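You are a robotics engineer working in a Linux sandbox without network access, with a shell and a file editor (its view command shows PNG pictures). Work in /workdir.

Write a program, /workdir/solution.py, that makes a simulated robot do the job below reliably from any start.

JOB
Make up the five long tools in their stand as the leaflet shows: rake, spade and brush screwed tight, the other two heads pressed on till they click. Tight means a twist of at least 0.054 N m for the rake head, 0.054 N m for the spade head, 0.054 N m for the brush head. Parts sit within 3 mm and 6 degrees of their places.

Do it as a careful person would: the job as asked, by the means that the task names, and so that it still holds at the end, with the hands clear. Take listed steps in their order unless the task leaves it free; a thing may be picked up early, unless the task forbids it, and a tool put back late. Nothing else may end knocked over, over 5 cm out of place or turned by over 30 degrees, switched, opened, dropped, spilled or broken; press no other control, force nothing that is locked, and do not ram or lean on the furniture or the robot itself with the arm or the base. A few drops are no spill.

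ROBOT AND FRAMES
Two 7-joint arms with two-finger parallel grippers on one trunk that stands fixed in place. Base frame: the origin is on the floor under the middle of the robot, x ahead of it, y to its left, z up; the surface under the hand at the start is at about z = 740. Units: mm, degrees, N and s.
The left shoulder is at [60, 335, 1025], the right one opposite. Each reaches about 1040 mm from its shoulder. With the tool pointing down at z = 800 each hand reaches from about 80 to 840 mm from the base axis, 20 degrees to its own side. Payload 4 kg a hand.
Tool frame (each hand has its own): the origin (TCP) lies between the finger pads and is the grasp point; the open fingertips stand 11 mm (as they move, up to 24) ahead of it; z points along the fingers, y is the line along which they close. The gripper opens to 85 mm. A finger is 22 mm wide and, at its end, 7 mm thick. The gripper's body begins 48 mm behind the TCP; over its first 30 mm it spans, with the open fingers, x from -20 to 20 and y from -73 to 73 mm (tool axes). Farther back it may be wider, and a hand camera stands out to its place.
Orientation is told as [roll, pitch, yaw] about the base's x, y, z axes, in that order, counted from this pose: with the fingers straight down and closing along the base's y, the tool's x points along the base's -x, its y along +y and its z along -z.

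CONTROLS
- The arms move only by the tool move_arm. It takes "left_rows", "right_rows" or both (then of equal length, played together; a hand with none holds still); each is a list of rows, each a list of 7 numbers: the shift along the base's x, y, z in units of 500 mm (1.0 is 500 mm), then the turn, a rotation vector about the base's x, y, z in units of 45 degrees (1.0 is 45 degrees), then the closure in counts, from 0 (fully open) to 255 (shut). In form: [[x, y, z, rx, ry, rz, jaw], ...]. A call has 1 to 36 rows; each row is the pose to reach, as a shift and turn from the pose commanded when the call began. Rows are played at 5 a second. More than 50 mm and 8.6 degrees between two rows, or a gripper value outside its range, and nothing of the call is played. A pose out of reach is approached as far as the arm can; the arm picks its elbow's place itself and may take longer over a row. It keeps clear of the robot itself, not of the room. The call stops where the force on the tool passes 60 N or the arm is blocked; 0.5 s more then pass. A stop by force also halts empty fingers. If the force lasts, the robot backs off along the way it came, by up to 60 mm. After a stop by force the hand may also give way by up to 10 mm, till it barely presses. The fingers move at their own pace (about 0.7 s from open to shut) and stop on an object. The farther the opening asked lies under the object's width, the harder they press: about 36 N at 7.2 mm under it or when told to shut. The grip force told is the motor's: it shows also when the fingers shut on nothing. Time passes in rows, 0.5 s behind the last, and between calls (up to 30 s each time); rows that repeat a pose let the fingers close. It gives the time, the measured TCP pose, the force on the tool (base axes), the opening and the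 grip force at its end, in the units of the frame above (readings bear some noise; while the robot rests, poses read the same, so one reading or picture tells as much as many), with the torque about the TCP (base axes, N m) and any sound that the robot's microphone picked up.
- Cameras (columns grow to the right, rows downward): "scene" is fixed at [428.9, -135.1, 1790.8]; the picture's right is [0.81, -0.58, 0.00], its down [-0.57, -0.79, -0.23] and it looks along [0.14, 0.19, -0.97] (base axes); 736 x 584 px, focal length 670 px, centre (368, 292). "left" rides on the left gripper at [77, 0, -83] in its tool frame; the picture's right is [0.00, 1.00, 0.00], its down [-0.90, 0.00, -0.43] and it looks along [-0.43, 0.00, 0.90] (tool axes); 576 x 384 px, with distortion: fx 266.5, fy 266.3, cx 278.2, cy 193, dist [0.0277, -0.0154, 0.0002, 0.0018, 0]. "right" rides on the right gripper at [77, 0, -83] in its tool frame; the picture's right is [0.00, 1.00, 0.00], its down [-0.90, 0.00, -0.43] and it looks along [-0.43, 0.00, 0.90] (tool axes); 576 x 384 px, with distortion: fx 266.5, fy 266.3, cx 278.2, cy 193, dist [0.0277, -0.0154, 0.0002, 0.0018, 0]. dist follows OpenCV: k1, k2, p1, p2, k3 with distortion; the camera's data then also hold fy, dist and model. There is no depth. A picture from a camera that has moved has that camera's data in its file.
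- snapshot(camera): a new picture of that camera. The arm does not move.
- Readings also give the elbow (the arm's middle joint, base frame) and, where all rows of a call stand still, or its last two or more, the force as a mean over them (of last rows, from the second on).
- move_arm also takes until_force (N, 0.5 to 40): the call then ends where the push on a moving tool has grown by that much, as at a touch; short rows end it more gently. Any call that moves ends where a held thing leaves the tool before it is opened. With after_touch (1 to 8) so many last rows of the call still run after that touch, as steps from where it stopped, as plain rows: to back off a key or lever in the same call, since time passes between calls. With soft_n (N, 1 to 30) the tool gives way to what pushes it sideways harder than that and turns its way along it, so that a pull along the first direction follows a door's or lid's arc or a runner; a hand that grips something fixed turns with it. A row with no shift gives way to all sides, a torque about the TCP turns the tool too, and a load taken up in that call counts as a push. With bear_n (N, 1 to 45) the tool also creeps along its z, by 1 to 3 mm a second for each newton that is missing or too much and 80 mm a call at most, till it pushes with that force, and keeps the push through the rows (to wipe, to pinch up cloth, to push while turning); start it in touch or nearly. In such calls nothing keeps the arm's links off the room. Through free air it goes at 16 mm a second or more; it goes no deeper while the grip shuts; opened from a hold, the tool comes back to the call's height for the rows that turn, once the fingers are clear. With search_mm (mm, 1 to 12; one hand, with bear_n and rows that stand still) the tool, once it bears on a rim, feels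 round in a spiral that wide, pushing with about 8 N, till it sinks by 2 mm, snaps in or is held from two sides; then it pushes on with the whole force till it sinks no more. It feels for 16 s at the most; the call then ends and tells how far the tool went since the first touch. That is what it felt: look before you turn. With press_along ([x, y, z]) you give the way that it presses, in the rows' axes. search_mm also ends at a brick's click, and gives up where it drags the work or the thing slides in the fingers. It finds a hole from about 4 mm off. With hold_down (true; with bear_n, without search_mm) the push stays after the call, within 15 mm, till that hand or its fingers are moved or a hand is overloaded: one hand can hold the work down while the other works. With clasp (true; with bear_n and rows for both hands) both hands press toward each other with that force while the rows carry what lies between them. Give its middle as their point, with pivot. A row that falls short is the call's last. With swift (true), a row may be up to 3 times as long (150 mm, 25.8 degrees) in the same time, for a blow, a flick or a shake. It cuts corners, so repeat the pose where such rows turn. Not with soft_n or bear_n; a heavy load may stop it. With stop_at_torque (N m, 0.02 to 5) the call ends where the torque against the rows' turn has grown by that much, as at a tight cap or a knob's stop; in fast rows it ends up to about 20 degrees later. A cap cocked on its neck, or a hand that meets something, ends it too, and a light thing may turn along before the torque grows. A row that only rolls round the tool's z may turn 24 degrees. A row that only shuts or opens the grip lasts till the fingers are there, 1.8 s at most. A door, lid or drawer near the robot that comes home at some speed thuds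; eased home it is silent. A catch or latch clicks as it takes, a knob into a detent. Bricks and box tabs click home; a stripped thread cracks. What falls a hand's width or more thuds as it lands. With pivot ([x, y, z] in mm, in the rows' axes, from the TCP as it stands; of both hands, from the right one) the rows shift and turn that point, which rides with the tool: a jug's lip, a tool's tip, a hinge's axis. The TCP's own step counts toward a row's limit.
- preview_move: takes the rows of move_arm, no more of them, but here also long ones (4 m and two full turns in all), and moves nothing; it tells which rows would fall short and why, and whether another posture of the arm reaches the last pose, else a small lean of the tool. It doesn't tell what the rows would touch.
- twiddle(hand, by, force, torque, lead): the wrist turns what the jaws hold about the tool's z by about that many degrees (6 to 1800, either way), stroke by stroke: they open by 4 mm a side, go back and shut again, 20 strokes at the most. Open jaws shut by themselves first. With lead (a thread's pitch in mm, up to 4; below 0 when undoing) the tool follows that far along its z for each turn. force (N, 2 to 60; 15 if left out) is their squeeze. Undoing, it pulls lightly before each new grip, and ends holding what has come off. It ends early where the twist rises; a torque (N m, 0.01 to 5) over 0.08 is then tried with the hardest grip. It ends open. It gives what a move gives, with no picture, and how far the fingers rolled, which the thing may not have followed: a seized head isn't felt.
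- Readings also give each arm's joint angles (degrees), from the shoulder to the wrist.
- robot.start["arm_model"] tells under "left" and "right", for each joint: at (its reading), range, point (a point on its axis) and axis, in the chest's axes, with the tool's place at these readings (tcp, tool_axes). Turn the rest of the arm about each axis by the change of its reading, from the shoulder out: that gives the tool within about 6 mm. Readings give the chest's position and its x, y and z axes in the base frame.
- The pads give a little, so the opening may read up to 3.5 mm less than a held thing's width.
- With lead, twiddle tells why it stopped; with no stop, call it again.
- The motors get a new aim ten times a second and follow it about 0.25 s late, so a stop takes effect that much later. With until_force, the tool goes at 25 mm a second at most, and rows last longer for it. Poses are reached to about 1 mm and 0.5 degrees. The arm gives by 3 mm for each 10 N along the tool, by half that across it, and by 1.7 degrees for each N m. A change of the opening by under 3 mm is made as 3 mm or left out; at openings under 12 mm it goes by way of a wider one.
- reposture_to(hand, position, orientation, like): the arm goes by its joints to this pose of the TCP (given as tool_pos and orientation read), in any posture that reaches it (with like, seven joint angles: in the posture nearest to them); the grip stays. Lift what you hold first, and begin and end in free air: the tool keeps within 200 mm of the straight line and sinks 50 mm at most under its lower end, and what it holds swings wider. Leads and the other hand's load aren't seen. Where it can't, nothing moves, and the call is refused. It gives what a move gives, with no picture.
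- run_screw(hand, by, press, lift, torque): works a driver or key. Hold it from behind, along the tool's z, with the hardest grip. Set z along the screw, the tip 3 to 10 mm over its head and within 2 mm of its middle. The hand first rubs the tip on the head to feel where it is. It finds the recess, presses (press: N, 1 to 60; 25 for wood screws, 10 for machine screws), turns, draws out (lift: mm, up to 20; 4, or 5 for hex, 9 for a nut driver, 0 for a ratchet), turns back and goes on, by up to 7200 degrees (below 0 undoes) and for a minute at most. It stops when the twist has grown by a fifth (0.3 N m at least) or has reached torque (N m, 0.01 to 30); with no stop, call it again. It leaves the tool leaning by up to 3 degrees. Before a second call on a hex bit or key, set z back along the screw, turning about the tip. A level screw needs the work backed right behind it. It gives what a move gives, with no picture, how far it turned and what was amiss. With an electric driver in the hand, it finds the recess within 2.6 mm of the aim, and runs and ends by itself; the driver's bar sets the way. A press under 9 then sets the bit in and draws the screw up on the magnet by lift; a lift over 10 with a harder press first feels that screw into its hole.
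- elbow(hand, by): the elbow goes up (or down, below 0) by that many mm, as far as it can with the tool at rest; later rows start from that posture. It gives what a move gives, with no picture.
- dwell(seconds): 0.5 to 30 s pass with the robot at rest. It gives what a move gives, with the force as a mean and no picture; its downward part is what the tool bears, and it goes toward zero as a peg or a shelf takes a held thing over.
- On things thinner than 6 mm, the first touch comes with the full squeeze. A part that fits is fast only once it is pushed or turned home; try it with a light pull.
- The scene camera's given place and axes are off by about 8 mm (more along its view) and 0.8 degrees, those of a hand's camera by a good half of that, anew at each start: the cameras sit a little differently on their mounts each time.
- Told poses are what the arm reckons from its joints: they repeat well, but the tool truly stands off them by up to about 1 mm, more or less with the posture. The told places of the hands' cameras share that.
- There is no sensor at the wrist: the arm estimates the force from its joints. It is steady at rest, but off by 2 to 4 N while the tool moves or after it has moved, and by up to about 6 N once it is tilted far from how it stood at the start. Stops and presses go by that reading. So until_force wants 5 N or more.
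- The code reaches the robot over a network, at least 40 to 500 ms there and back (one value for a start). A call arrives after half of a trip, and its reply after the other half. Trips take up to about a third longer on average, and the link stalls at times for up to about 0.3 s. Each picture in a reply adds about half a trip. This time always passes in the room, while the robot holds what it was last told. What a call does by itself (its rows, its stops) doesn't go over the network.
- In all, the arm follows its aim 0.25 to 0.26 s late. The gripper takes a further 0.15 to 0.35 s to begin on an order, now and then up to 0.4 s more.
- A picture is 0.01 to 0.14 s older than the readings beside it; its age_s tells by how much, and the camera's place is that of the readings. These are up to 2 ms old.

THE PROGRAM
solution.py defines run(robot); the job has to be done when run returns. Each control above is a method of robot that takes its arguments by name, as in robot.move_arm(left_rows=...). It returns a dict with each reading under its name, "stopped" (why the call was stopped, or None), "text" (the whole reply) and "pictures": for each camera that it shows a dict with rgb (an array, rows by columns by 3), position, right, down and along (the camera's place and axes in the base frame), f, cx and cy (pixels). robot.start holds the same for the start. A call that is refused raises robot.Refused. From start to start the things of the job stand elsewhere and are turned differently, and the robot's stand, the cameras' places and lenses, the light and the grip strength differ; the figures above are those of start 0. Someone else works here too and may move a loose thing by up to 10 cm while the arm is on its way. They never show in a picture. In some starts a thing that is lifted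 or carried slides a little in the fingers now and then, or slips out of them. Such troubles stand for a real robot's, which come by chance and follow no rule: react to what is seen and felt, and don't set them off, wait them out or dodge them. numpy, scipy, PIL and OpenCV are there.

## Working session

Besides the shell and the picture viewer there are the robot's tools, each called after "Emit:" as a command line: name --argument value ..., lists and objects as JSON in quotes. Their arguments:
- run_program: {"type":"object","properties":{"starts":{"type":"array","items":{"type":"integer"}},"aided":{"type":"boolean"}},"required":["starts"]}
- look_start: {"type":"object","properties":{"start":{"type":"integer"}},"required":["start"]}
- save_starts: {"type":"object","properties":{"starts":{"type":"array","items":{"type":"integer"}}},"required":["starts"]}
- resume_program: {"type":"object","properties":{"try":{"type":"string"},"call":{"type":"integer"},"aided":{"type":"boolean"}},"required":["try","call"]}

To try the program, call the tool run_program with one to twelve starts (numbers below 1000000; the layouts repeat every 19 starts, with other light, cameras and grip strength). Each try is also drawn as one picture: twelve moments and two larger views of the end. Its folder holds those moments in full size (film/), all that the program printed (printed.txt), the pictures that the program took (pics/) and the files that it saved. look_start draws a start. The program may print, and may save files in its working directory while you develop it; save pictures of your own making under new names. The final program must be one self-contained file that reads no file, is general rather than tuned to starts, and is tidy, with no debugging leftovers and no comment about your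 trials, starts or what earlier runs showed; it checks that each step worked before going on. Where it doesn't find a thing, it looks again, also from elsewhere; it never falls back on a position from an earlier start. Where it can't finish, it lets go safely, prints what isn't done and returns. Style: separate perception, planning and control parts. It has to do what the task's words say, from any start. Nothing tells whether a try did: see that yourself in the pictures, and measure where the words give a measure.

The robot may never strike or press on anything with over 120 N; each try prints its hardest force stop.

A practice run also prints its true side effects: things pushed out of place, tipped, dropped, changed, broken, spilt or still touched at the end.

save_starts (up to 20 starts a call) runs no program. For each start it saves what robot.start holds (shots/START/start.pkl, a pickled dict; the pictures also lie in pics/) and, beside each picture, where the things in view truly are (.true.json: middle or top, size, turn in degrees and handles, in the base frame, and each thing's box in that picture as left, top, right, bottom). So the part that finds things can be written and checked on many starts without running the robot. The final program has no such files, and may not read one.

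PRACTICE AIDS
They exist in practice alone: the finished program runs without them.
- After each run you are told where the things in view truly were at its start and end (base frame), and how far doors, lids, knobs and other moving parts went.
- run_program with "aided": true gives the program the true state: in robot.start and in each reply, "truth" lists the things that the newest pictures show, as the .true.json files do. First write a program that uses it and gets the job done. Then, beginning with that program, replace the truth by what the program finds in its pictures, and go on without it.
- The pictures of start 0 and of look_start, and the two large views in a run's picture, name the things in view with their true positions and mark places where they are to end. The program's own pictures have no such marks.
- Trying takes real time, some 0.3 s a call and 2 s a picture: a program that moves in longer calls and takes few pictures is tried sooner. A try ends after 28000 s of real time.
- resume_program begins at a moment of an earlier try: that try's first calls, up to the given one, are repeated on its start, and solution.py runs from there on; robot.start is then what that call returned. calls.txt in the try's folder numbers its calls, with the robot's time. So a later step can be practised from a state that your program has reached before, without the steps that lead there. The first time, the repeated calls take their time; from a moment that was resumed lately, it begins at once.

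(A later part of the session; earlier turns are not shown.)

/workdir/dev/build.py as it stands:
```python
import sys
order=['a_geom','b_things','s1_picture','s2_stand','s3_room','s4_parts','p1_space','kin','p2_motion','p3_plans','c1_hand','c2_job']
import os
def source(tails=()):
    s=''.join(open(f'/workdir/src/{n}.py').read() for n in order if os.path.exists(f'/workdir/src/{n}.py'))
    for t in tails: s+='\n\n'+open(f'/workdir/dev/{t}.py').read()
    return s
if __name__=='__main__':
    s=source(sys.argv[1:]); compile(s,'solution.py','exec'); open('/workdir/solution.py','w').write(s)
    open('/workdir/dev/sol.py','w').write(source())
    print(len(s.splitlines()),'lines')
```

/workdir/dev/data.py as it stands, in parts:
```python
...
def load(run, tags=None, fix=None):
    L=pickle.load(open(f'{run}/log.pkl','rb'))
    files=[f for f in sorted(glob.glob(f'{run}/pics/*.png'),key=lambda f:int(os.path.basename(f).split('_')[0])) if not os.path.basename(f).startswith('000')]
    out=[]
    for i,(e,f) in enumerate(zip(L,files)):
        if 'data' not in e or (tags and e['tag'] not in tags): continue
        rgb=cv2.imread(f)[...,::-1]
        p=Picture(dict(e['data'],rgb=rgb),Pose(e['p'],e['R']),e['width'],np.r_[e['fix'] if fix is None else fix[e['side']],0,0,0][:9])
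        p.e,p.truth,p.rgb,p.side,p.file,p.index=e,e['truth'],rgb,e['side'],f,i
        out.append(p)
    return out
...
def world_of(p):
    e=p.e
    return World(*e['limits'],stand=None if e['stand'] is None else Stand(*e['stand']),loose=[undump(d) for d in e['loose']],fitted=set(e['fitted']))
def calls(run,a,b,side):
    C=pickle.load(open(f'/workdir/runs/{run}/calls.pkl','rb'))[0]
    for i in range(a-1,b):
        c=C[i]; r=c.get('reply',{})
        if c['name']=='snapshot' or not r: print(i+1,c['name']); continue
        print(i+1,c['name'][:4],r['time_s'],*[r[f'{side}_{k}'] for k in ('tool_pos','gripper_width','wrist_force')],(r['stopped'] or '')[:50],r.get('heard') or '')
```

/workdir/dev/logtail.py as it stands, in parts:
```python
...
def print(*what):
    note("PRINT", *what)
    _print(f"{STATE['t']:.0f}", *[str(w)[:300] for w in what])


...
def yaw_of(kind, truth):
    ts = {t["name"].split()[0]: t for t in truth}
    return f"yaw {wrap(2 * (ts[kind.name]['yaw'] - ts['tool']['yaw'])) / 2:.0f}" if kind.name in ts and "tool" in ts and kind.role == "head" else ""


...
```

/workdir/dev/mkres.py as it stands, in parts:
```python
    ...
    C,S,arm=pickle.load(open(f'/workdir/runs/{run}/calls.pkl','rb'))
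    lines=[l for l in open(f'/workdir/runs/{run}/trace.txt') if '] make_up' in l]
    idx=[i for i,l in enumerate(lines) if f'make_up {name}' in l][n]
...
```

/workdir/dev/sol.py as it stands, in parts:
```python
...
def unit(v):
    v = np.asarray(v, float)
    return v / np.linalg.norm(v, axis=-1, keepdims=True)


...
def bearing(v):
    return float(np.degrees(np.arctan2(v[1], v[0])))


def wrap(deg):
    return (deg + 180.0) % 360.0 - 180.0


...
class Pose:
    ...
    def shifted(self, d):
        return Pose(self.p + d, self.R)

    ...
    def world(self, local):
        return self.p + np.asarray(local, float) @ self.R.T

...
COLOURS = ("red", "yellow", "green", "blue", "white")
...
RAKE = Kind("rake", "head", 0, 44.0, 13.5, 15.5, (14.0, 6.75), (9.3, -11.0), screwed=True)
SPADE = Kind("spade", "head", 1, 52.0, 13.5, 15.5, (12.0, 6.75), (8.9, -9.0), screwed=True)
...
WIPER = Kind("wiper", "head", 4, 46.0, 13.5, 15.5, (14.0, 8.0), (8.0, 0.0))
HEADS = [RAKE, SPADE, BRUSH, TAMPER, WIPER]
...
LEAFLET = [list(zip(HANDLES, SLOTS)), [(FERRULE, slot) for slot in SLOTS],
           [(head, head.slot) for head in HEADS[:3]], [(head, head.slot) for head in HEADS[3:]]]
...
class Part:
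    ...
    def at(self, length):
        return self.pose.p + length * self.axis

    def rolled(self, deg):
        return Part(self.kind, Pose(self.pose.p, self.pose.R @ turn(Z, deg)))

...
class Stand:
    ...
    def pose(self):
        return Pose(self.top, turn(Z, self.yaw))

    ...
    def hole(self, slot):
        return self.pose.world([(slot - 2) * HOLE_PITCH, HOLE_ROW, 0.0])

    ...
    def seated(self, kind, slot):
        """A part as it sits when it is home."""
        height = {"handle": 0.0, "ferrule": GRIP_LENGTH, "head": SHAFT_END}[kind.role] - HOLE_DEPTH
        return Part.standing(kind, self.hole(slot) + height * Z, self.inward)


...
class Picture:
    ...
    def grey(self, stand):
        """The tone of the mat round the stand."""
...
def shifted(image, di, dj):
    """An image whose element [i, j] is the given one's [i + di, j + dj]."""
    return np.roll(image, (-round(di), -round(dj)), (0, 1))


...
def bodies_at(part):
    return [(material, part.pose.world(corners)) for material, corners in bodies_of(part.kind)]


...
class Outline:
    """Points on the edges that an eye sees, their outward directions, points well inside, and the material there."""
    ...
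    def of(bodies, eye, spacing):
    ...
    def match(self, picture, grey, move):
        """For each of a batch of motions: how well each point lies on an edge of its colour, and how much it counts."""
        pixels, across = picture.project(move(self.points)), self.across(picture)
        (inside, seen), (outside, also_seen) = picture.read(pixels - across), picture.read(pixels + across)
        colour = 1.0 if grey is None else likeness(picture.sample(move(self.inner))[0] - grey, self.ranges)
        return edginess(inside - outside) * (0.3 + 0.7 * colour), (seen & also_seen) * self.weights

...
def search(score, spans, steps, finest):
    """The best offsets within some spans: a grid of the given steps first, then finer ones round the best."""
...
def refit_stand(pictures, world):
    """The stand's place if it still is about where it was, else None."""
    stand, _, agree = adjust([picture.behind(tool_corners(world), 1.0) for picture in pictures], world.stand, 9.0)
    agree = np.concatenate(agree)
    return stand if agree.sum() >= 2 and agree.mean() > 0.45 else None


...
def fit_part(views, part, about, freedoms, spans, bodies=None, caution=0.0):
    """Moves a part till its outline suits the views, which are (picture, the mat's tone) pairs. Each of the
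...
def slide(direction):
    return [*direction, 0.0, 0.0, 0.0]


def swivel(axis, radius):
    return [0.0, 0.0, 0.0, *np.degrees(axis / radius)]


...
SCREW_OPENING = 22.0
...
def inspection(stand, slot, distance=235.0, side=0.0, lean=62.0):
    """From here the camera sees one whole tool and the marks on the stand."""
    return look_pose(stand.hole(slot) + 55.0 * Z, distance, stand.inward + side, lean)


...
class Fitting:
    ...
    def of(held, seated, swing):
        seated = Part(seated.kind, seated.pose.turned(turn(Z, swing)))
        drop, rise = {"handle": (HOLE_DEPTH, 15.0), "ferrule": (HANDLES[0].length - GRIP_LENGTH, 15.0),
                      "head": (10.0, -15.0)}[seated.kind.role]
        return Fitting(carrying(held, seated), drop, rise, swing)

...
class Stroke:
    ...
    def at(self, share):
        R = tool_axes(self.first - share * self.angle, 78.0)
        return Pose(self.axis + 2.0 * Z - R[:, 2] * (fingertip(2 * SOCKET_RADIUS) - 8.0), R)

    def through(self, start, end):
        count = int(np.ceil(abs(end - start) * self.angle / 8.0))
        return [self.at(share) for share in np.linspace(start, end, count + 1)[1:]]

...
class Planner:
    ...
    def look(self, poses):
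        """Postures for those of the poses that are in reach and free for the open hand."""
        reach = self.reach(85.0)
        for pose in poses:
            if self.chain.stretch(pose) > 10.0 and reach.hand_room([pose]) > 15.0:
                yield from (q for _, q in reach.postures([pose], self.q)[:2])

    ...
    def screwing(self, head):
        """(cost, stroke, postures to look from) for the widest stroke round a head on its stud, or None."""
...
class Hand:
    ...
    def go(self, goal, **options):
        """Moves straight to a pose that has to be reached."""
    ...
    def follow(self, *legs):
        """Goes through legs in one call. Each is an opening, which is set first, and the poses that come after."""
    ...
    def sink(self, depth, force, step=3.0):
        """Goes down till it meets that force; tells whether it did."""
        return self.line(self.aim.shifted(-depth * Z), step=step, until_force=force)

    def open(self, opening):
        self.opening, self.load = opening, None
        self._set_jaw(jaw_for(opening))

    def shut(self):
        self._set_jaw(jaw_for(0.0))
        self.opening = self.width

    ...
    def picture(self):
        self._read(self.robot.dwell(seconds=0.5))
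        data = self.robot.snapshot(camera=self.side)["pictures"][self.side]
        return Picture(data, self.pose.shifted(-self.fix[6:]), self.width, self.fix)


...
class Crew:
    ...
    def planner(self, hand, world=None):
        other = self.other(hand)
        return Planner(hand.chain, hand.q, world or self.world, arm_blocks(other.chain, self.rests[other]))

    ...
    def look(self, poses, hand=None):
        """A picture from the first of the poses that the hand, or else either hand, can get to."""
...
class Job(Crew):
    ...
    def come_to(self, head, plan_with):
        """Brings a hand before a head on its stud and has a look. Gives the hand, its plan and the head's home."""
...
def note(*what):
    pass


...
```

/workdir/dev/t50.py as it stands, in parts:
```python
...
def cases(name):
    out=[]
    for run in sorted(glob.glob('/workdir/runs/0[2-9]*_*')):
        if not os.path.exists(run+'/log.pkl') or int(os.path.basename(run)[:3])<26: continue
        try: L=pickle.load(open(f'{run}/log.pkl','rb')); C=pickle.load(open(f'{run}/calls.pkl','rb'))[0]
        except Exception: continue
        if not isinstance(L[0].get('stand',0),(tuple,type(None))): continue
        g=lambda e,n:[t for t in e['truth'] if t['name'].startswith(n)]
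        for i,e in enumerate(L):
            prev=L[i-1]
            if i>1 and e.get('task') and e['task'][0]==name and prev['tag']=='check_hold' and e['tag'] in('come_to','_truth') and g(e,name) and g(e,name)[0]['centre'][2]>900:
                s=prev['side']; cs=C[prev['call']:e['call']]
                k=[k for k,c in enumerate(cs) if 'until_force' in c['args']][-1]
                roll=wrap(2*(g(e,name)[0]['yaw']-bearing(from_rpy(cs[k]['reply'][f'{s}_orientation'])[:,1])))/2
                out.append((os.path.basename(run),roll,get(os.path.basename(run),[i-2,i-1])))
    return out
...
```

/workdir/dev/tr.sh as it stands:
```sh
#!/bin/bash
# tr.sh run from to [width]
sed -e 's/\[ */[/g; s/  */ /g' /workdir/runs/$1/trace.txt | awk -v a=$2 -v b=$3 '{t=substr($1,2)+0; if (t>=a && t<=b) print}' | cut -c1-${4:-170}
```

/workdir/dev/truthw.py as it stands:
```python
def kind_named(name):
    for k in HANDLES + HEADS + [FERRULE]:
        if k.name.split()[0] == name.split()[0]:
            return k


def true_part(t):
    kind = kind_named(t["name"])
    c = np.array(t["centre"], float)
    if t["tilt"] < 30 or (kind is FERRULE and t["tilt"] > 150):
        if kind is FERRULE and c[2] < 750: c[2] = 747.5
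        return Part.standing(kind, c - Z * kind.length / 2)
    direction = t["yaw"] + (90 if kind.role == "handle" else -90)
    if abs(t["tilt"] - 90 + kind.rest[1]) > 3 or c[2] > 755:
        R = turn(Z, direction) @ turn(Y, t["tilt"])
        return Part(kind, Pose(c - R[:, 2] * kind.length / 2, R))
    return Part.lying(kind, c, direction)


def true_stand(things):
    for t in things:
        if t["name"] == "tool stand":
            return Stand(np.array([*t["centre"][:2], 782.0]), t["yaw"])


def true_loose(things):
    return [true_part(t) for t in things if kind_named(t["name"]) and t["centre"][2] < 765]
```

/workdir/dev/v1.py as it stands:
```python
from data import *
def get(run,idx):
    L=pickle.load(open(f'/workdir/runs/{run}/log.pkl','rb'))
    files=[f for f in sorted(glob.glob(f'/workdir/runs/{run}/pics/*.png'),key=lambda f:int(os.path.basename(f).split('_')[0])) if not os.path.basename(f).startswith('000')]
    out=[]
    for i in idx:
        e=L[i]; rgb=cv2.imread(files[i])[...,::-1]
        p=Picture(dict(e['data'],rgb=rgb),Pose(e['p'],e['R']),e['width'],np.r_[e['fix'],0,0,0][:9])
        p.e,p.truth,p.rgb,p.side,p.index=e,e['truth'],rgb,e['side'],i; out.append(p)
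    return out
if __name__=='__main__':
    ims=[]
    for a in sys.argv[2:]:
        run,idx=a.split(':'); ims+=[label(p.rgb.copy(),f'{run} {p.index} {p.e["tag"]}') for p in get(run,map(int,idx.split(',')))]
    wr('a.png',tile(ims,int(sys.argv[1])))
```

View /workdir/dev/a.png

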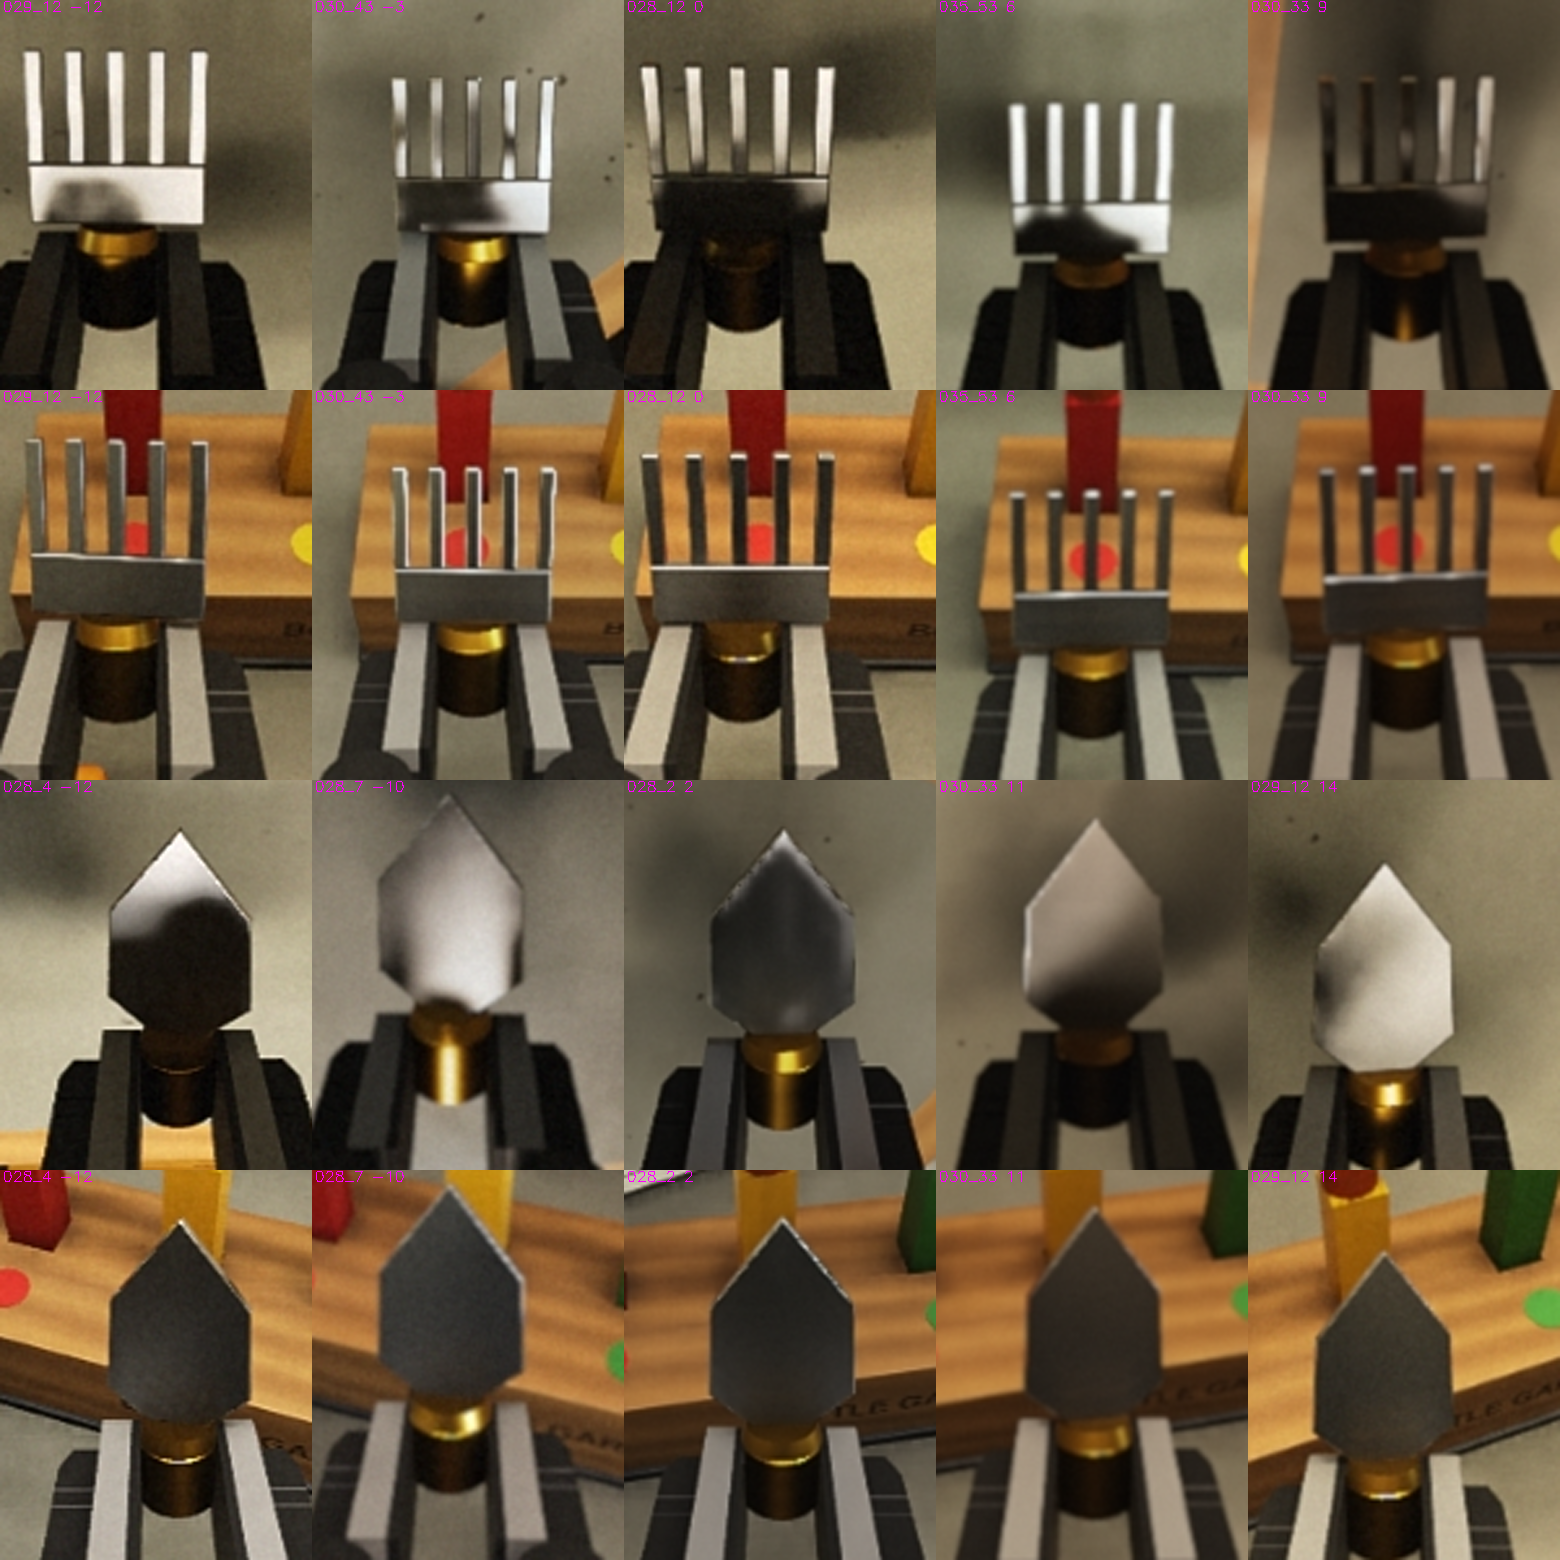

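```bash
cd /workdir/dev; cat > exp2.py <<'E'
def _truth(self, head, what, sides=(0.0,)):
    for side in sides:
        with suppress(NoWay):
            pic = self.look([inspection(self.world.stand, head.slot, d, side, lean) for d in (235.0, 270.0) for lean in (62.0, 54.0, 70.0)])
            _say(pic, head, f"{what} {side}")
def _say(pic, head, what):
    g = lambda n: [t for t in pic.truth if t["name"].startswith(n)]
    note("YAW", what, head.name, [(t["centre"], t["tilt"]) for t in g(head.name)], yaw_of(head, pic.truth), "handle", [(t["yaw"], t["centre"][2]) for t in g(COLOURS[head.slot])])
def _nudge(self, head, angle):
    hand, stroke = self.come_to(head, lambda planner: planner.screwing(head))
    a, b = 0.5 + angle / 2 / stroke.angle, 0.5 - angle / 2 / stroke.angle
    hand.open(SCREW_OPENING)
    hand.go(stroke.entry, step=15.0, turn_step=5.0)
    hand.go(stroke.at(0.5), step=12.0)
    hand.follow((SCREW_OPENING, stroke.through(0.5, a)))
    hand.shut()
    _say(hand.picture(), head, f"gripped {hand.pose.p[2]:.1f} {hand.force}")
    hand.go(hand.aim.shifted(4.0 * Z), step=2.0)
    _say(hand.picture(), head, f"lifted {hand.pose.p[2]:.1f} {hand.force}")
    hand.follow((0.0, [p.shifted(4.0 * Z) for p in stroke.through(a, b)]))
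    _say(hand.picture(), head, f"turned {hand.pose.p[2]:.1f} {hand.force}")
    hand.sink(14.0, 13.0)
    _say(hand.picture(), head, f"pushed {hand.pose.p[2]:.1f} {hand.force}")
    hand.open(SCREW_OPENING)
    hand.follow((SCREW_OPENING, stroke.through(b, 0.5)))
    hand.go(stroke.entry, step=15.0)
def _wrap(name, angles):
    f = getattr(Job, name)
    def g(self, head):
        if head in (RAKE, SPADE, WIPER):
            _truth(self, head, "placed", (0.0, 40.0, -40.0))
            for angle in angles[head.name]:
                _nudge(self, head, angle)
                _truth(self, head, f"nudged {angle}", (0.0, 40.0, -40.0))
        r = f(self, head)
        if head in (RAKE, SPADE, WIPER): _truth(self, head, "fastened", (0.0, 40.0, -40.0))
        return r
    setattr(Job, name, g)
_wrap("screw", dict(rake=[15.0], spade=[-15.0]))
_wrap("press", dict(wiper=[-10.0]))
LEAFLET[2:] = [LEAFLET[2][:2], LEAFLET[3][1:]]
E
python build.py logtail exp2 res
```

```text
2403 lines
```

Emit:
resume_program --try "030_start53" --call 370 --aided true

```text
start 53: the program ran to its end; ended at 1216 s after 388 calls; force stops 0; side effects: none; picture: runs/036_start53/film.png
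truly, at the start (base frame, mm): tool stand middle [721.0, 13.0, 761.0], turned -103.0 degrees; red tool handle middle [546.0, -40.0, 748.0], turned -96.0 degrees; ferrule middle [610.0, 239.0, 747.0], turned -44.0 degrees; yellow tool handle middle [540.0, 101.0, 748.0], turned -102.0 degrees; ferrule middle [644.0, 273.0, 747.0], turned 1.0 degrees; green tool handle middle [602.0, -170.0, 748.0], turned -95.0 degrees; ferrule middle [488.0, 193.0, 747.0], turned 171.0 degrees; blue tool handle middle [528.0, 34.0, 748.0], turned -88.0 degrees; ferrule middle [663.0, 225.0, 747.0], turned -54.0 degrees; white tool handle middle [545.0, 0.0, 748.0], turned -90.0 degrees; ferrule middle [735.0, 259.0, 747.0], turned 143.0 degrees; rake head middle [790.0, -322.0, 745.0], turned 4.0 degrees; spade head middle [472.0, -171.0, 745.0], turned 148.0 degrees; brush head middle [715.0, -313.0, 747.0], turned -163.0 degrees; tamper head middle [544.0, -251.0, 751.0], turned -105.0 degrees; wiper head middle [627.0, -332.0, 748.0], turned 114.0 degrees
truly, at the end (base frame, mm): tool stand middle [721.0, 13.0, 761.0], turned -103.0 degrees; red tool handle middle [754.0, 118.0, 830.0], turned -102.0 degrees; ferrule middle [728.0, 12.0, 837.0], turned -73.0 degrees; yellow tool handle middle [741.0, 65.0, 830.0], turned -103.0 degrees; ferrule middle [716.0, -42.0, 837.0], turned -43.0 degrees; green tool handle middle [728.0, 11.0, 830.0], turned -103.0 degrees; ferrule middle [703.0, -95.0, 837.0], turned 159.0 degrees; blue tool handle middle [715.0, -42.0, 830.0], turned -103.0 degrees; ferrule middle [754.0, 118.0, 837.0], turned -66.0 degrees; white tool handle middle [703.0, -96.0, 830.0], turned -103.0 degrees; ferrule middle [741.0, 65.0, 837.0], turned 100.0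 degrees; rake head middle [665.0, 15.0, 745.0], turned -33.0 degrees; spade head middle [472.0, -171.0, 745.0], turned 148.0 degrees; brush head middle [715.0, -313.0, 747.0], turned -163.0 degrees; tamper head middle [542.0, -251.0, 752.0], turned -159.0 degrees; wiper head middle [627.0, -332.0, 748.0], turned 114.0 degrees
663 Setback: the rake is not on its stud.
751 Setback: the rake is not on its stud.
848 Setback: the left hand did not get where it should.
939 Setback: the rake is not on its stud.
1028 Setback: the rake is not on its stud.
1116 Setback: the rake is not on its stud.
1205 Setback: the rake is not on its stud.
1205 Giving up.
1216 Not done: the rake at the red dot, the spade at the yellow dot, the wiper at the white dot.
1216 end, cpu 23, 89 pictures
```

```bash
cd /workdir/dev; ./tr.sh 036_start53 0 9999 200 | grep -E "YAW|PRINT|heard" | grep -v "40.0 "
```

```text
[616s c27 p3] heard thud
[617s c29 p4] YAW placed 0.0 rake [([665.0, 15.0, 745.0], 100)] yaw 70 handle [(-103.0, 830.0)]
[663s c53 p9] PRINT Setback: the rake is not on its stud.
[706s c81 p17] YAW placed 0.0 rake [([665.0, 15.0, 745.0], 100)] yaw 70 handle [(-103.0, 830.0)]
[751s c105 p22] PRINT Setback: the rake is not on its stud.
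[794s c134 p30] YAW placed 0.0 rake [([665.0, 15.0, 745.0], 100)] yaw 70 handle [(-103.0, 830.0)]
[838s c158 p34] YAW gripped 905.7 [1.1 0.9 -0.6] rake [([665.0, 15.0, 745.0], 100)] yaw 70 handle [(-103.0, 830.0)]
[840s c161 p35] YAW lifted 909.7 [0.5 2.4 -1.6] rake [([665.0, 15.0, 745.0], 100)] yaw 70 handle [(-103.0, 834.0)]
[842s c164 p36] YAW turned 909.2 [1.4 1.6 -1.2] rake [([665.0, 15.0, 745.0], 100)] yaw 70 handle [(-101.0, 834.0)]
[845s c167 p37] YAW pushed 905.3 [-1. 2.4 10.5] rake [([665.0, 15.0, 745.0], 100)] yaw 70 handle [(-101.0, 830.0)]
[848s c169 p37] PRINT Setback: the left hand did not get where it should.
[894s c201 p45] YAW placed 0.0 rake [([665.0, 15.0, 745.0], 100)] yaw 70 handle [(-102.0, 830.0)]
[939s c225 p50] PRINT Setback: the rake is not on its stud.
[982s c254 p58] YAW placed 0.0 rake [([665.0, 15.0, 745.0], 100)] yaw 70 handle [(-102.0, 830.0)]
[1028s c278 p63] PRINT Setback: the rake is not on its stud.
[1071s c307 p71] YAW placed 0.0 rake [([665.0, 15.0, 745.0], 100)] yaw 70 handle [(-102.0, 830.0)]
[1116s c331 p76] PRINT Setback: the rake is not on its stud.
[1160s c360 p84] YAW placed 0.0 rake [([665.0, 15.0, 745.0], 100)] yaw 70 handle [(-102.0, 830.0)]
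[1205s c384 p89] PRINT Setback: the rake is not on its stud.
[1205s c384 p89] PRINT Giving up.
[1216s c388 p89] PRINT Not done: the rake at the red dot, the spade at the yellow dot, the wiper at the white dot.
[1216s c388 p89] PRINT end, cpu 23, 89 pictures
```

```bash
cd /workdir/dev; ./tr.sh 036_start53 0 850 170 | grep -v -E "refit_stand|YAW" | head -50; python -c "
from data import *
calls('036_start53',18,28,'right')" | cut -c1-150; python v1.py 3 036_start53:2,3,6,7,15,16
```

```text
[0s c0 p0] make_up rake 0 cpu 0
[0s c0 p0] pick rake [647. -240. 745.] right [0.0, 0.0, 6.0, 0.0, 1.0, 0.0, 0.0] 
[583s c6 p1] refit_loose q 0.69 moved [1.4 2. 0. ] err [-0.6 0. 0.1] tilt 101
[590s c11 p1] fit rake 0 
[591s c13 p2] refit_held q 0.68 moved [-0.1 -0.2 -0. ] 0.0deg w 14.0 err [-1.1 0.4 -0.9] tilt 100
[602s c19 p3] refit_held q 0.65 moved [-1. 0. -0.6] 0.0deg w 14.0 err [0.2 -0.2 -1.7] tilt 38
[609s c23 p3] sink -> touch of 28.0 at 13.0 N: tcp [736.29140249 123.44380859 907.37592772] f [0.3 0.6 -0.3] w 13.7 base z 906.4
[616s c27 p3] heard thud
[653s c46 p7] refit_seated q 0.31 h -8.6 true err [88.2 104.2 177.3] tilt 100 yaw 70
[657s c49 p8] refit_seated q 0.37 h -5.1 true err [88.2 104. 177.5] tilt 100 yaw 70
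[663s c53 p9] refit_seated q 0.23 h 4.6 true err [88.4 103.7 177.2] tilt 100 yaw 70
[663s c53 p9] PRINT Setback: the rake is not on its stud.
[663s c53 p9] take_stock cpu 2
[704s c79 p16] refit_seated q 0.39 h 0.2 true err [88.6 104. 177.1] tilt 100 yaw 70
[704s c79 p16] find_parts 2/2 spa:0.62 wip:0.61
[704s c79 p16] make_up rake 0 cpu 4
[741s c98 p20] refit_seated q 0.32 h -6.8 true err [88.3 104.1 177.6] tilt 100 yaw 70
[745s c101 p21] refit_seated q 0.36 h -4.4 true err [88.2 103.9 177.1] tilt 100 yaw 70
[751s c105 p22] refit_seated q 0.23 h 5.1 true err [88.2 103.6 176.9] tilt 100 yaw 70
[751s c105 p22] PRINT Setback: the rake is not on its stud.
[751s c105 p22] take_stock cpu 6
[792s c131 p29] refit_seated q 0.39 h 0.0 true err [88.9 104. 177.2] tilt 100 yaw 70
[792s c131 p29] find_parts 2/2 spa:0.62 wip:0.61
[792s c131 p29] make_up rake 0 cpu 8
[830s c151 p33] refit_seated q 0.30 h -1.8 true err [88. 104.1 177.3] tilt 100 yaw 70
[844s c165 p36] sink -> free of 14.0 at 13.0 N: tcp [739.20859751 123.25619141 905.28905554] f [-1.3 2.2 10.5] w 8.2
[848s c169 p37] PRINT Setback: the left hand did not get where it should.
[848s c169 p37] take_stock cpu 9
18 dwel 601.7 [636.9, 145.8, 847.8] 14.0 [-0.4, 0.9, 0.1]  
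19 snapshot
20 move 604.0 [681.9, 135.3, 927.4] 14.0 [-1.7, 2.5, -0.4]  
21 move 605.4 [735.4, 122.4, 926.8] 14.0 [-0.9, 2.2, 1.0]  
22 move 606.3 [735.4, 122.9, 917.1] 14.0 [-0.9, 1.1, 0.9]  
23 move 608.9 [735.5, 123.7, 906.6] 13.7 [0.3, 0.6, -0.3] stopped in row 10 (right hand): the force on the t 
24 move 610.1 [735.1, 122.7, 906.5] 23.8 [1.0, 1.2, 1.0]  
25 move 612.4 [677.6, 137.0, 891.2] 23.8 [-1.3, 2.0, 0.5]  
26 repo 614.8 [653.0, 142.7, 919.1] 23.8 [0.6, 0.8, -1.6]  
27 move 616.3 [652.9, 143.0, 919.1] 85.0 [0.6, 0.8, -1.5]  thud
28 dwel 617.4 [652.9, 143.0, 919.0] 85.0 [0.7, 0.8, -1.5]  
```

View /workdir/dev/a.png

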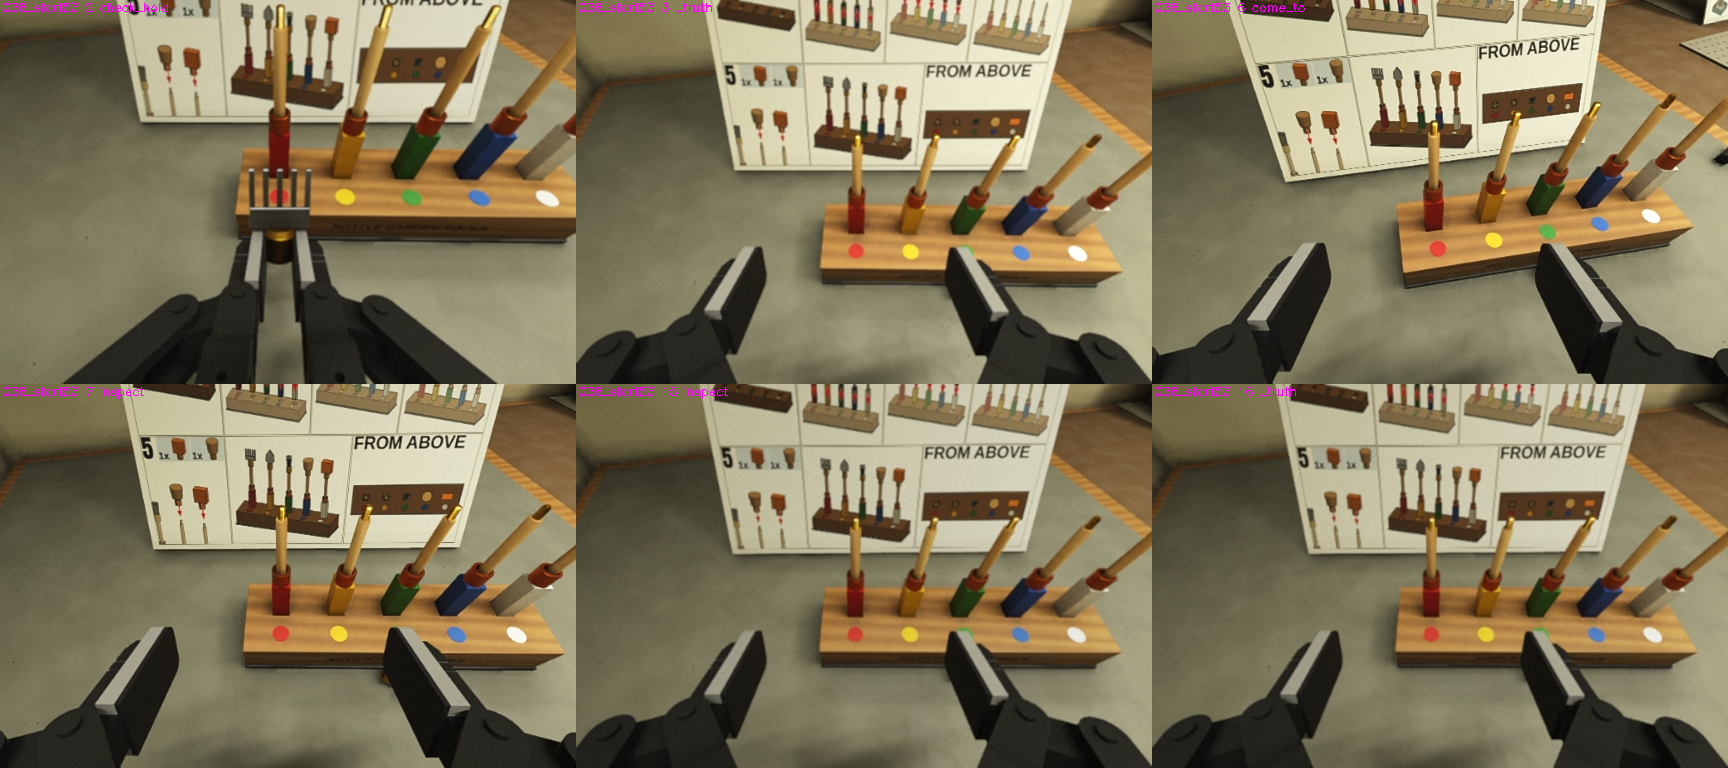

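```bash
cd /workdir/dev; cat > t51.py <<'E'
from data import *
import re
rows={}
for run in sorted(glob.glob('/workdir/runs/0[23]*_*')):
    if not os.path.exists(run+'/log.pkl') or int(os.path.basename(run)[:3])<29: continue
    L=pickle.load(open(f'{run}/log.pkl','rb')); C=pickle.load(open(f'{run}/calls.pkl','rb'))[0]
    T=[re.sub(r'\s+',' ',l) for l in open(run+'/trace.txt') if 'of 28.0 at 13' in l]
    base={int(re.search(r' c(\d+) ',l).group(1)):float(l.split()[-1]) for l in T}
    g=lambda e,n:[t for t in e['truth'] if t['name'].startswith(n)]
    for i,e in enumerate(L):
        prev=L[i-1]
        if i>1 and e.get('task') and prev['tag']=='check_hold' and e['tag'] in('come_to','_truth'):
            name=e['task'][0]; kind=[k for k in HEADS if k.name==name][0]
            s=prev['side']
            ks=[k for k in range(prev['call'],e['call']) if k+1 in base]
            tb=g(e,name)[0]['centre'][2]-kind.length/2 if g(e,name) else 0
            txt=' '.join(f"{base[k+1]:.1f}(tcp {C[k]['reply'][f'{s}_tool_pos'][2]+prev['fix'][8]:.1f} f{C[k]['reply'][f'{s}_wrist_force'][2]:.0f} r{(re.findall(r'row (.+?) ',C[k]['reply']['stopped'] or '') or ['-'])[0]})" for k in ks)
            rows.setdefault(name,[]).append(f"{os.path.basename(run)[:3]}_{os.path.basename(run)[9:]:3}{s[0]} true {tb:.0f} err {base[ks[-1]+1]-tb:+.1f} {txt}")
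for n,r in rows.items(): print(n); print('\n'.join(r))
E
python t51.py; python - <<'E'
from data import *
C=pickle.load(open('/workdir/runs/036_start53/calls.pkl','rb'))[0]
print(C[22]['reply']['text'][:900])
E
```

```text
rake
029_10 r true 903 err -0.9 908.9(tcp 909.0 f4 r10) 902.1(tcp 902.2 f3 r10)
029_11 r true 903 err -0.4 902.6(tcp 903.8 f1 r10)
029_12 l true 903 err +0.6 903.6(tcp 902.6 f2 r10)
029_3  r true 903 err -0.7 902.3(tcp 903.7 f2 r10)
029_8  r true 903 err -0.6 902.4(tcp 901.8 f15 r-)
030_32 r true 903 err -1.9 907.9(tcp 909.5 f1 r9) 901.1(tcp 902.7 f0 r10)
030_33 r true 903 err -1.5 908.1(tcp 908.8 f1 r10) 901.5(tcp 902.1 f12 r-)
030_37 r true 903 err -1.5 901.5(tcp 903.1 f1 r10)
030_43 l true 903 err -0.7 902.3(tcp 902.5 f1 r10)
030_53 r true 903 err -2.5 907.1(tcp 908.1 f1 r9) 900.5(tcp 901.3 f13 r-)
030_63 r true 903 err -0.7 902.3(tcp 902.9 f10 r-)
030_73 r true 903 err -1.2 901.8(tcp 903.4 f-0 r10)
030_85 r true 903 err +0.0 903.0(tcp 903.4 f1 r10)
030_93 r true 903 err -0.4 902.6(tcp 903.3 f-0 r10)
035_53 r true 903 err -2.3 900.7(tcp 901.8 f2 r10)
036_53 r true 723 err +183.4 906.4(tcp 907.4 f-0 r10)
spade
029_10 l true 903 err -0.4 902.6(tcp 902.0 f5 r10)
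029_11 r true 903 err +0.1 903.1(tcp 904.6 f13 r-)
029_12 r true 903 err +3.0 906.0(tcp 906.6 f1 r10)
029_3  r true 903 err -0.5 902.5(tcp 903.2 f2 r10)
029_8  r true 903 err +0.4 903.4(tcp 908.9 f4 r10)
030_32 r true 903 err -0.8 902.2(tcp 904.6 f1 r10)
030_33 r true 903 err -1.6 901.4(tcp 904.2 f-1 r10)
030_37 r true 903 err -1.9 901.1(tcp 901.4 f1 r10)
030_43 r true 903 err +0.1 903.1(tcp 903.3 f-1 r10)
030_53 l true 903 err -0.6 902.4(tcp 904.0 f2 r10)
030_63 l true 903 err +0.0 903.0(tcp 903.1 f-5 r10)
030_73 r true 903 err -1.0 902.0(tcp 903.8 f0 r10)
030_85 r true 903 err -0.7 902.3(tcp 904.1 f3 r10)
030_93 r true 903 err +0.0 903.0(tcp 906.3 f-1 r10)
035_53 l true 903 err -1.2 901.8(tcp 903.5 f1 r10)
brush
029_10 l true 903 err -0.2 902.8(tcp 907.1 f3 r10)
029_11 r true 903 err -0.5 902.5(tcp 907.2 f1 r10)
029_12 r true 903 err +3.3 906.3(tcp 911.7 f1 r10)
029_3  r true 903 err -0.4 902.6(tcp 907.2 f4 r10)
029_8  r true 903 err +0.7 903.7(tcp 908.6 f4 r10)
030_32 r true 903 err -0.3 902.7(tcp 909.6 f-0 r10)
030_33 r true 903 err -1.2 901.8(tcp 907.7 f-0 r10)
030_37 r true 903 err -1.1 901.9(tcp 907.4 f-0 r10)
030_43 r true 903 err +0.2 903.2(tcp 908.5 f1 r10)
030_53 r true 903 err -2.0 908.8(tcp 915.2 f-0 r9) 901.0(tcp 907.6 f3 r10)
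030_63 l true 903 err +0.0 903.0(tcp 906.8 f-8 r10)
030_73 r true 903 err -0.9 902.1(tcp 908.2 f-0 r10)
030_85 r true 903 err +0.4 903.4(tcp 908.2 f-0 r10)
030_93 r true 903 err +0.5 903.5(tcp 909.0 f-2 r10)
035_53 r true 903 err -0.4 902.6(tcp 909.5 f1 r10)
tamper
029_10 r true 904 err -1.0 903.0(tcp 908.6 f4 r10)
029_11 r true 904 err +0.2 904.2(tcp 909.8 f2 r10)
029_12 r true 904 err +1.1 905.1(tcp 909.2 f0 r10)
029_3  r true 904 err -0.6 903.4(tcp 908.5 f3 r9)
029_8  r true 904 err +0.6 904.6(tcp 907.8 f5 r10)
030_32 r true 904 err -0.5 909.4(tcp 915.1 f1 r9) 903.5(tcp 909.3 f0 r10)
030_33 r true 904 err -2.0 908.0(tcp 912.5 f3 r8) 902.0(tcp 906.5 f0 r10)
030_37 r true 904 err -2.5 901.5(tcp 907.0 f0 r10)
030_43 l true 904 err -2.9 901.1(tcp 904.6 f13 r-)
030_53 r true 904 err -0.8 903.2(tcp 908.8 f1 r9)
030_63 l true 904 err +0.2 904.2(tcp 908.2 f-5 r10)
030_73 r true 904 err -1.2 902.8(tcp 907.8 f1 r10)
030_85 r true 904 err -0.7 903.3(tcp 907.9 f2 r9)
030_93 r true 903 err -0.5 902.5(tcp 906.7 f-3 r10)
035_53 r true 904 err -3.0 901.0(tcp 905.8 f-0 r10)
wiper
029_10 r true 904 err -1.3 902.7(tcp 905.3 f3 r10)
029_12 l true 905 err -0.4 904.6(tcp 906.6 f2 r10)
029_3  r true 904 err -0.3 903.7(tcp 906.2 f5 r9)
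029_8  r true 905 err -1.0 904.0(tcp 906.0 f3 r10)
030_32 r true 904 err -0.3 909.5(tcp 914.3 f-0 r10) 903.7(tcp 908.3 f13 r-)
030_33 r true 767 err +136.6 903.6(tcp 908.3 f1 r9)
030_33 l true 902 err +1.0 903.0(tcp 905.0 f1 r10)
030_37 r true 905 err -2.3 902.7(tcp 906.6 f1 r10)
030_43 l true 904 err -0.2 903.8(tcp 905.6 f2 r10)
030_53 r true 905 err -1.8 908.8(tcp 911.7 f-1 r8) 903.2(tcp 906.1 f1 r10)
030_63 r true 904 err +0.3 904.3(tcp 907.0 f2 r10)
030_73 r true 902 err -0.3 901.7(tcp 905.0 f0 r10)
030_85 r true 901 err +1.2 902.2(tcp 904.8 f-0 r10)
030_93 r true 901 err +2.8 903.8(tcp 906.6 f-2 r10)
031_33 r true 904 err -1.0 903.0(tcp 908.4 f2 r9)
032_53 r true 904 err -1.7 907.6(tcp 910.8 f-0 r9) 902.3(tcp 905.6 f2 r10)
035_53 r true 904 err -1.1 908.5(tcp 911.1 f-0 r9) 902.9(tcp 905.7 f3 r10)
time_s: 608.9
left_tool_pos: [440.6, 318.4, 1170.5]
left_orientation: [0.2, 0.1, -179.9]
left_wrist_force: [1.2, -1.7, 1.7]
left_torque: [0.42, 0.09, -0.12]
left_gripper_width: 85.0
left_grasp_force: 0.1
left_joint angles: [2.4, 9.3, 1.3, 73.4, -0.4, 97.2, -1.3]
left_elbow: [129.1, 332.8, 1440.2]
right_tool_pos: [735.5, 123.7, 906.6]
right_orientation: [-177.2, 78.6, -10.4]
right_wrist_force: [0.3, 0.6, -0.3]
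right_torque: [0.26, -0.27, -0.51]
right_gripper_width: 13.7
right_grasp_force: 28.3
right_joint angles: [62.2, 85.9, 22.7, 49.2, 93.8, 71.2, -140.7]
right_elbow: [261.1, 39.0, 1053.0]
right joints allow a turn about the tool's z of: [30.0, -310.0]
chest position: [-0.0, 0.0, 1024.8]
chest axes: [[1.0, 0.0, 0.0], [0.0, 1.0, 0.0], [0.0, 0.0, 1.0]]
stopped in row 10 (right hand): the force on the tool changed by as much as was asked; the commanded pose now lies on the row's line, as f
```

```bash
cd /workdir/dev; cat > t52.py <<'E'
from v1 import *
def one(p,w,kind,bodies=None):
    home=w.stand.seated(kind,kind.slot); views=[(p,p.grey(w.stand))]
    side=unit(np.cross(Z,home.middle-p.eye.p))
    fits=[fit_part(views,home.rolled(f),home.pose.p,[slide(Z),slide(side),swivel(Z,12.0)],[9.0,2.0,2.0],caution=0.003) for f in (-20,0,20)]
    q,part=max(fits,key=lambda f:f[0])
    o=Outline.of(bodies_at(part)[:1],p.eye.p,1.5); g,wt=o.match(*views[0],lambda x:x[None])
    return q,part.pose.p[2]-home.pose.p[2],wrap(bearing(part.pose.R[:,0])-w.stand.inward),(g*wt).sum()/max(wt.sum(),1e-6)
for run in sys.argv[1:]:
    L=pickle.load(open(f'/workdir/runs/{run}/log.pkl','rb'))
    idx=[i for i,e in enumerate(L) if e['tag']=='_truth'][:45]
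    for p in get(run,idx):
        w=world_of(p); kind=[k for k in HEADS if k.name==p.e['task'][0]][0]
        w.stand=refit_stand([p],w) or w.stand
        g=lambda n:[t for t in p.truth if t['name'].startswith(n)]
        tr=(round(wrap(2*(g(kind.name)[0]['yaw']-w.stand.yaw))/2),g(kind.name)[0]['centre'][2]-kind.length/2-900) if g(kind.name) else None
        az=wrap(bearing(w.stand.hole(kind.slot)-p.eye.p)-w.stand.inward)
        print(run[:3],p.index,kind.name,p.side[0],f'az {az:.0f} true',tr,'q %.2f h %.1f facing %.1f socket %.2f'%one(p,w,kind))
E
python t52.py 035_start53; python t52.py 036_start53 | head -6; python v1.py 4 035_start53:4,5,23,24,56,57,60,61
```

```text
035 3 rake r az 0 true (6, 3.0) q 0.51 h 3.2 facing 2.3 socket 0.37
035 4 rake r az 39 true (6, 3.0) q 0.60 h 3.6 facing 4.3 socket 0.55
035 5 rake l az -40 true (6, 3.0) q 0.53 h 2.6 facing 7.6 socket 0.57
035 7 rake l az -1 true (9, 3.0) q 0.52 h 2.7 facing 12.3 socket 0.43
035 8 rake l az 39 true (9, 3.0) q 0.65 h 3.1 facing 8.4 socket 0.57
035 9 rake l az -40 true (9, 3.0) q 0.54 h 2.8 facing 11.1 socket 0.57
035 11 rake l az -1 true (5, 0.0) q 0.52 h -0.8 facing 8.3 socket 0.37
035 12 rake l az 40 true (5, 0.0) q 0.64 h 0.1 facing 3.8 socket 0.56
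035 13 rake l az -40 true (5, 0.0) q 0.54 h -0.4 facing 6.3 socket 0.55
035 18 spade l az -0 true (2, 3.0) q 0.41 h 2.5 facing 5.2 socket 0.57
035 19 spade l az 40 true (3, 3.0) q 0.61 h 2.7 facing 1.3 socket 0.55
035 20 spade l az -40 true (2, 3.0) q 0.46 h 2.9 facing 2.2 socket 0.60
035 22 spade l az -1 true (-8, 3.0) q 0.54 h 2.8 facing -9.3 socket 0.53
035 23 spade l az 40 true (-8, 3.0) q 0.58 h 3.2 facing -8.9 socket 0.55
035 24 spade l az -41 true (-8, 3.0) q 0.42 h 3.1 facing -4.0 socket 0.57
035 26 spade l az -0 true (11, 3.0) q 0.50 h 2.8 facing 12.4 socket 0.55
035 27 spade l az 40 true (11, 3.0) q 0.59 h 3.3 facing 9.6 socket 0.55
035 28 spade l az -40 true (11, 3.0) q 0.52 h 2.7 facing 11.6 socket 0.58
035 30 spade l az -0 true (-13, 0.0) q 0.53 h -0.2 facing -11.3 socket 0.49
035 31 spade l az 40 true (-13, 0.0) q 0.59 h -0.1 facing -12.6 socket 0.57
035 32 spade l az -40 true (-13, 0.0) q 0.41 h -0.0 facing -9.8 socket 0.57
035 55 wiper r az -0 true (6, 4.0) q 0.65 h 4.5 facing 5.5 socket 0.45
035 56 wiper r az 39 true (6, 4.0) q 0.67 h 4.4 facing 8.3 socket 0.46
035 57 wiper r az -40 true (6, 4.0) q 0.63 h 4.2 facing 9.8 socket 0.43
035 59 wiper r az -0 true (25, 6.0) q 0.64 h 5.8 facing 21.9 socket 0.45
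035 60 wiper r az 39 true (25, 6.0) q 0.69 h 5.6 facing 23.3 socket 0.48
035 61 wiper r az -40 true (25, 6.0) q 0.62 h 5.6 facing 26.7 socket 0.44
035 63 wiper r az -0 true (18, 6.0) q 0.63 h 6.2 facing 13.1 socket 0.45
035 64 wiper r az 39 true (18, 6.0) q 0.68 h 5.9 facing 18.1 socket 0.46
035 65 wiper r az -40 true (18, 6.0) q 0.62 h 5.8 facing 19.6 socket 0.42
035 67 wiper r az -0 true (18, 0.0) q 0.65 h -0.4 facing 17.8 socket 0.48
035 68 wiper r az 39 true (18, 0.0) q 0.68 h -0.5 facing 18.9 socket 0.47
035 69 wiper r az -40 true (18, 0.0) q 0.62 h -0.7 facing 20.0 socket 0.42
035 71 wiper r az 0 true (3, 0.0) q 0.65 h -0.1 facing 6.0 socket 0.46
035 72 wiper r az 39 true (3, 0.0) q 0.67 h -0.1 facing 4.1 socket 0.45
035 73 wiper r az -40 true (3, 0.0) q 0.61 h -0.4 facing 2.7 socket 0.41
036 3 rake r az -0 true (70, -177.0) q 0.34 h -0.4 facing -13.0 socket 0.31
036 4 rake r az 39 true (70, -177.0) q 0.21 h -4.0 facing 31.8 socket 0.21
036 5 rake l az -40 true (70, -177.0) q 0.21 h -7.4 facing 8.9 socket 0.17
036 16 rake r az -0 true (70, -177.0) q 0.34 h -0.5 facing -13.1 socket 0.31
036 17 rake r az 39 true (70, -177.0) q 0.22 h -5.0 facing -31.9 socket 0.14
036 18 rake l az -40 true (70, -177.0) q 0.21 h -7.0 facing 9.6 socket 0.17
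```

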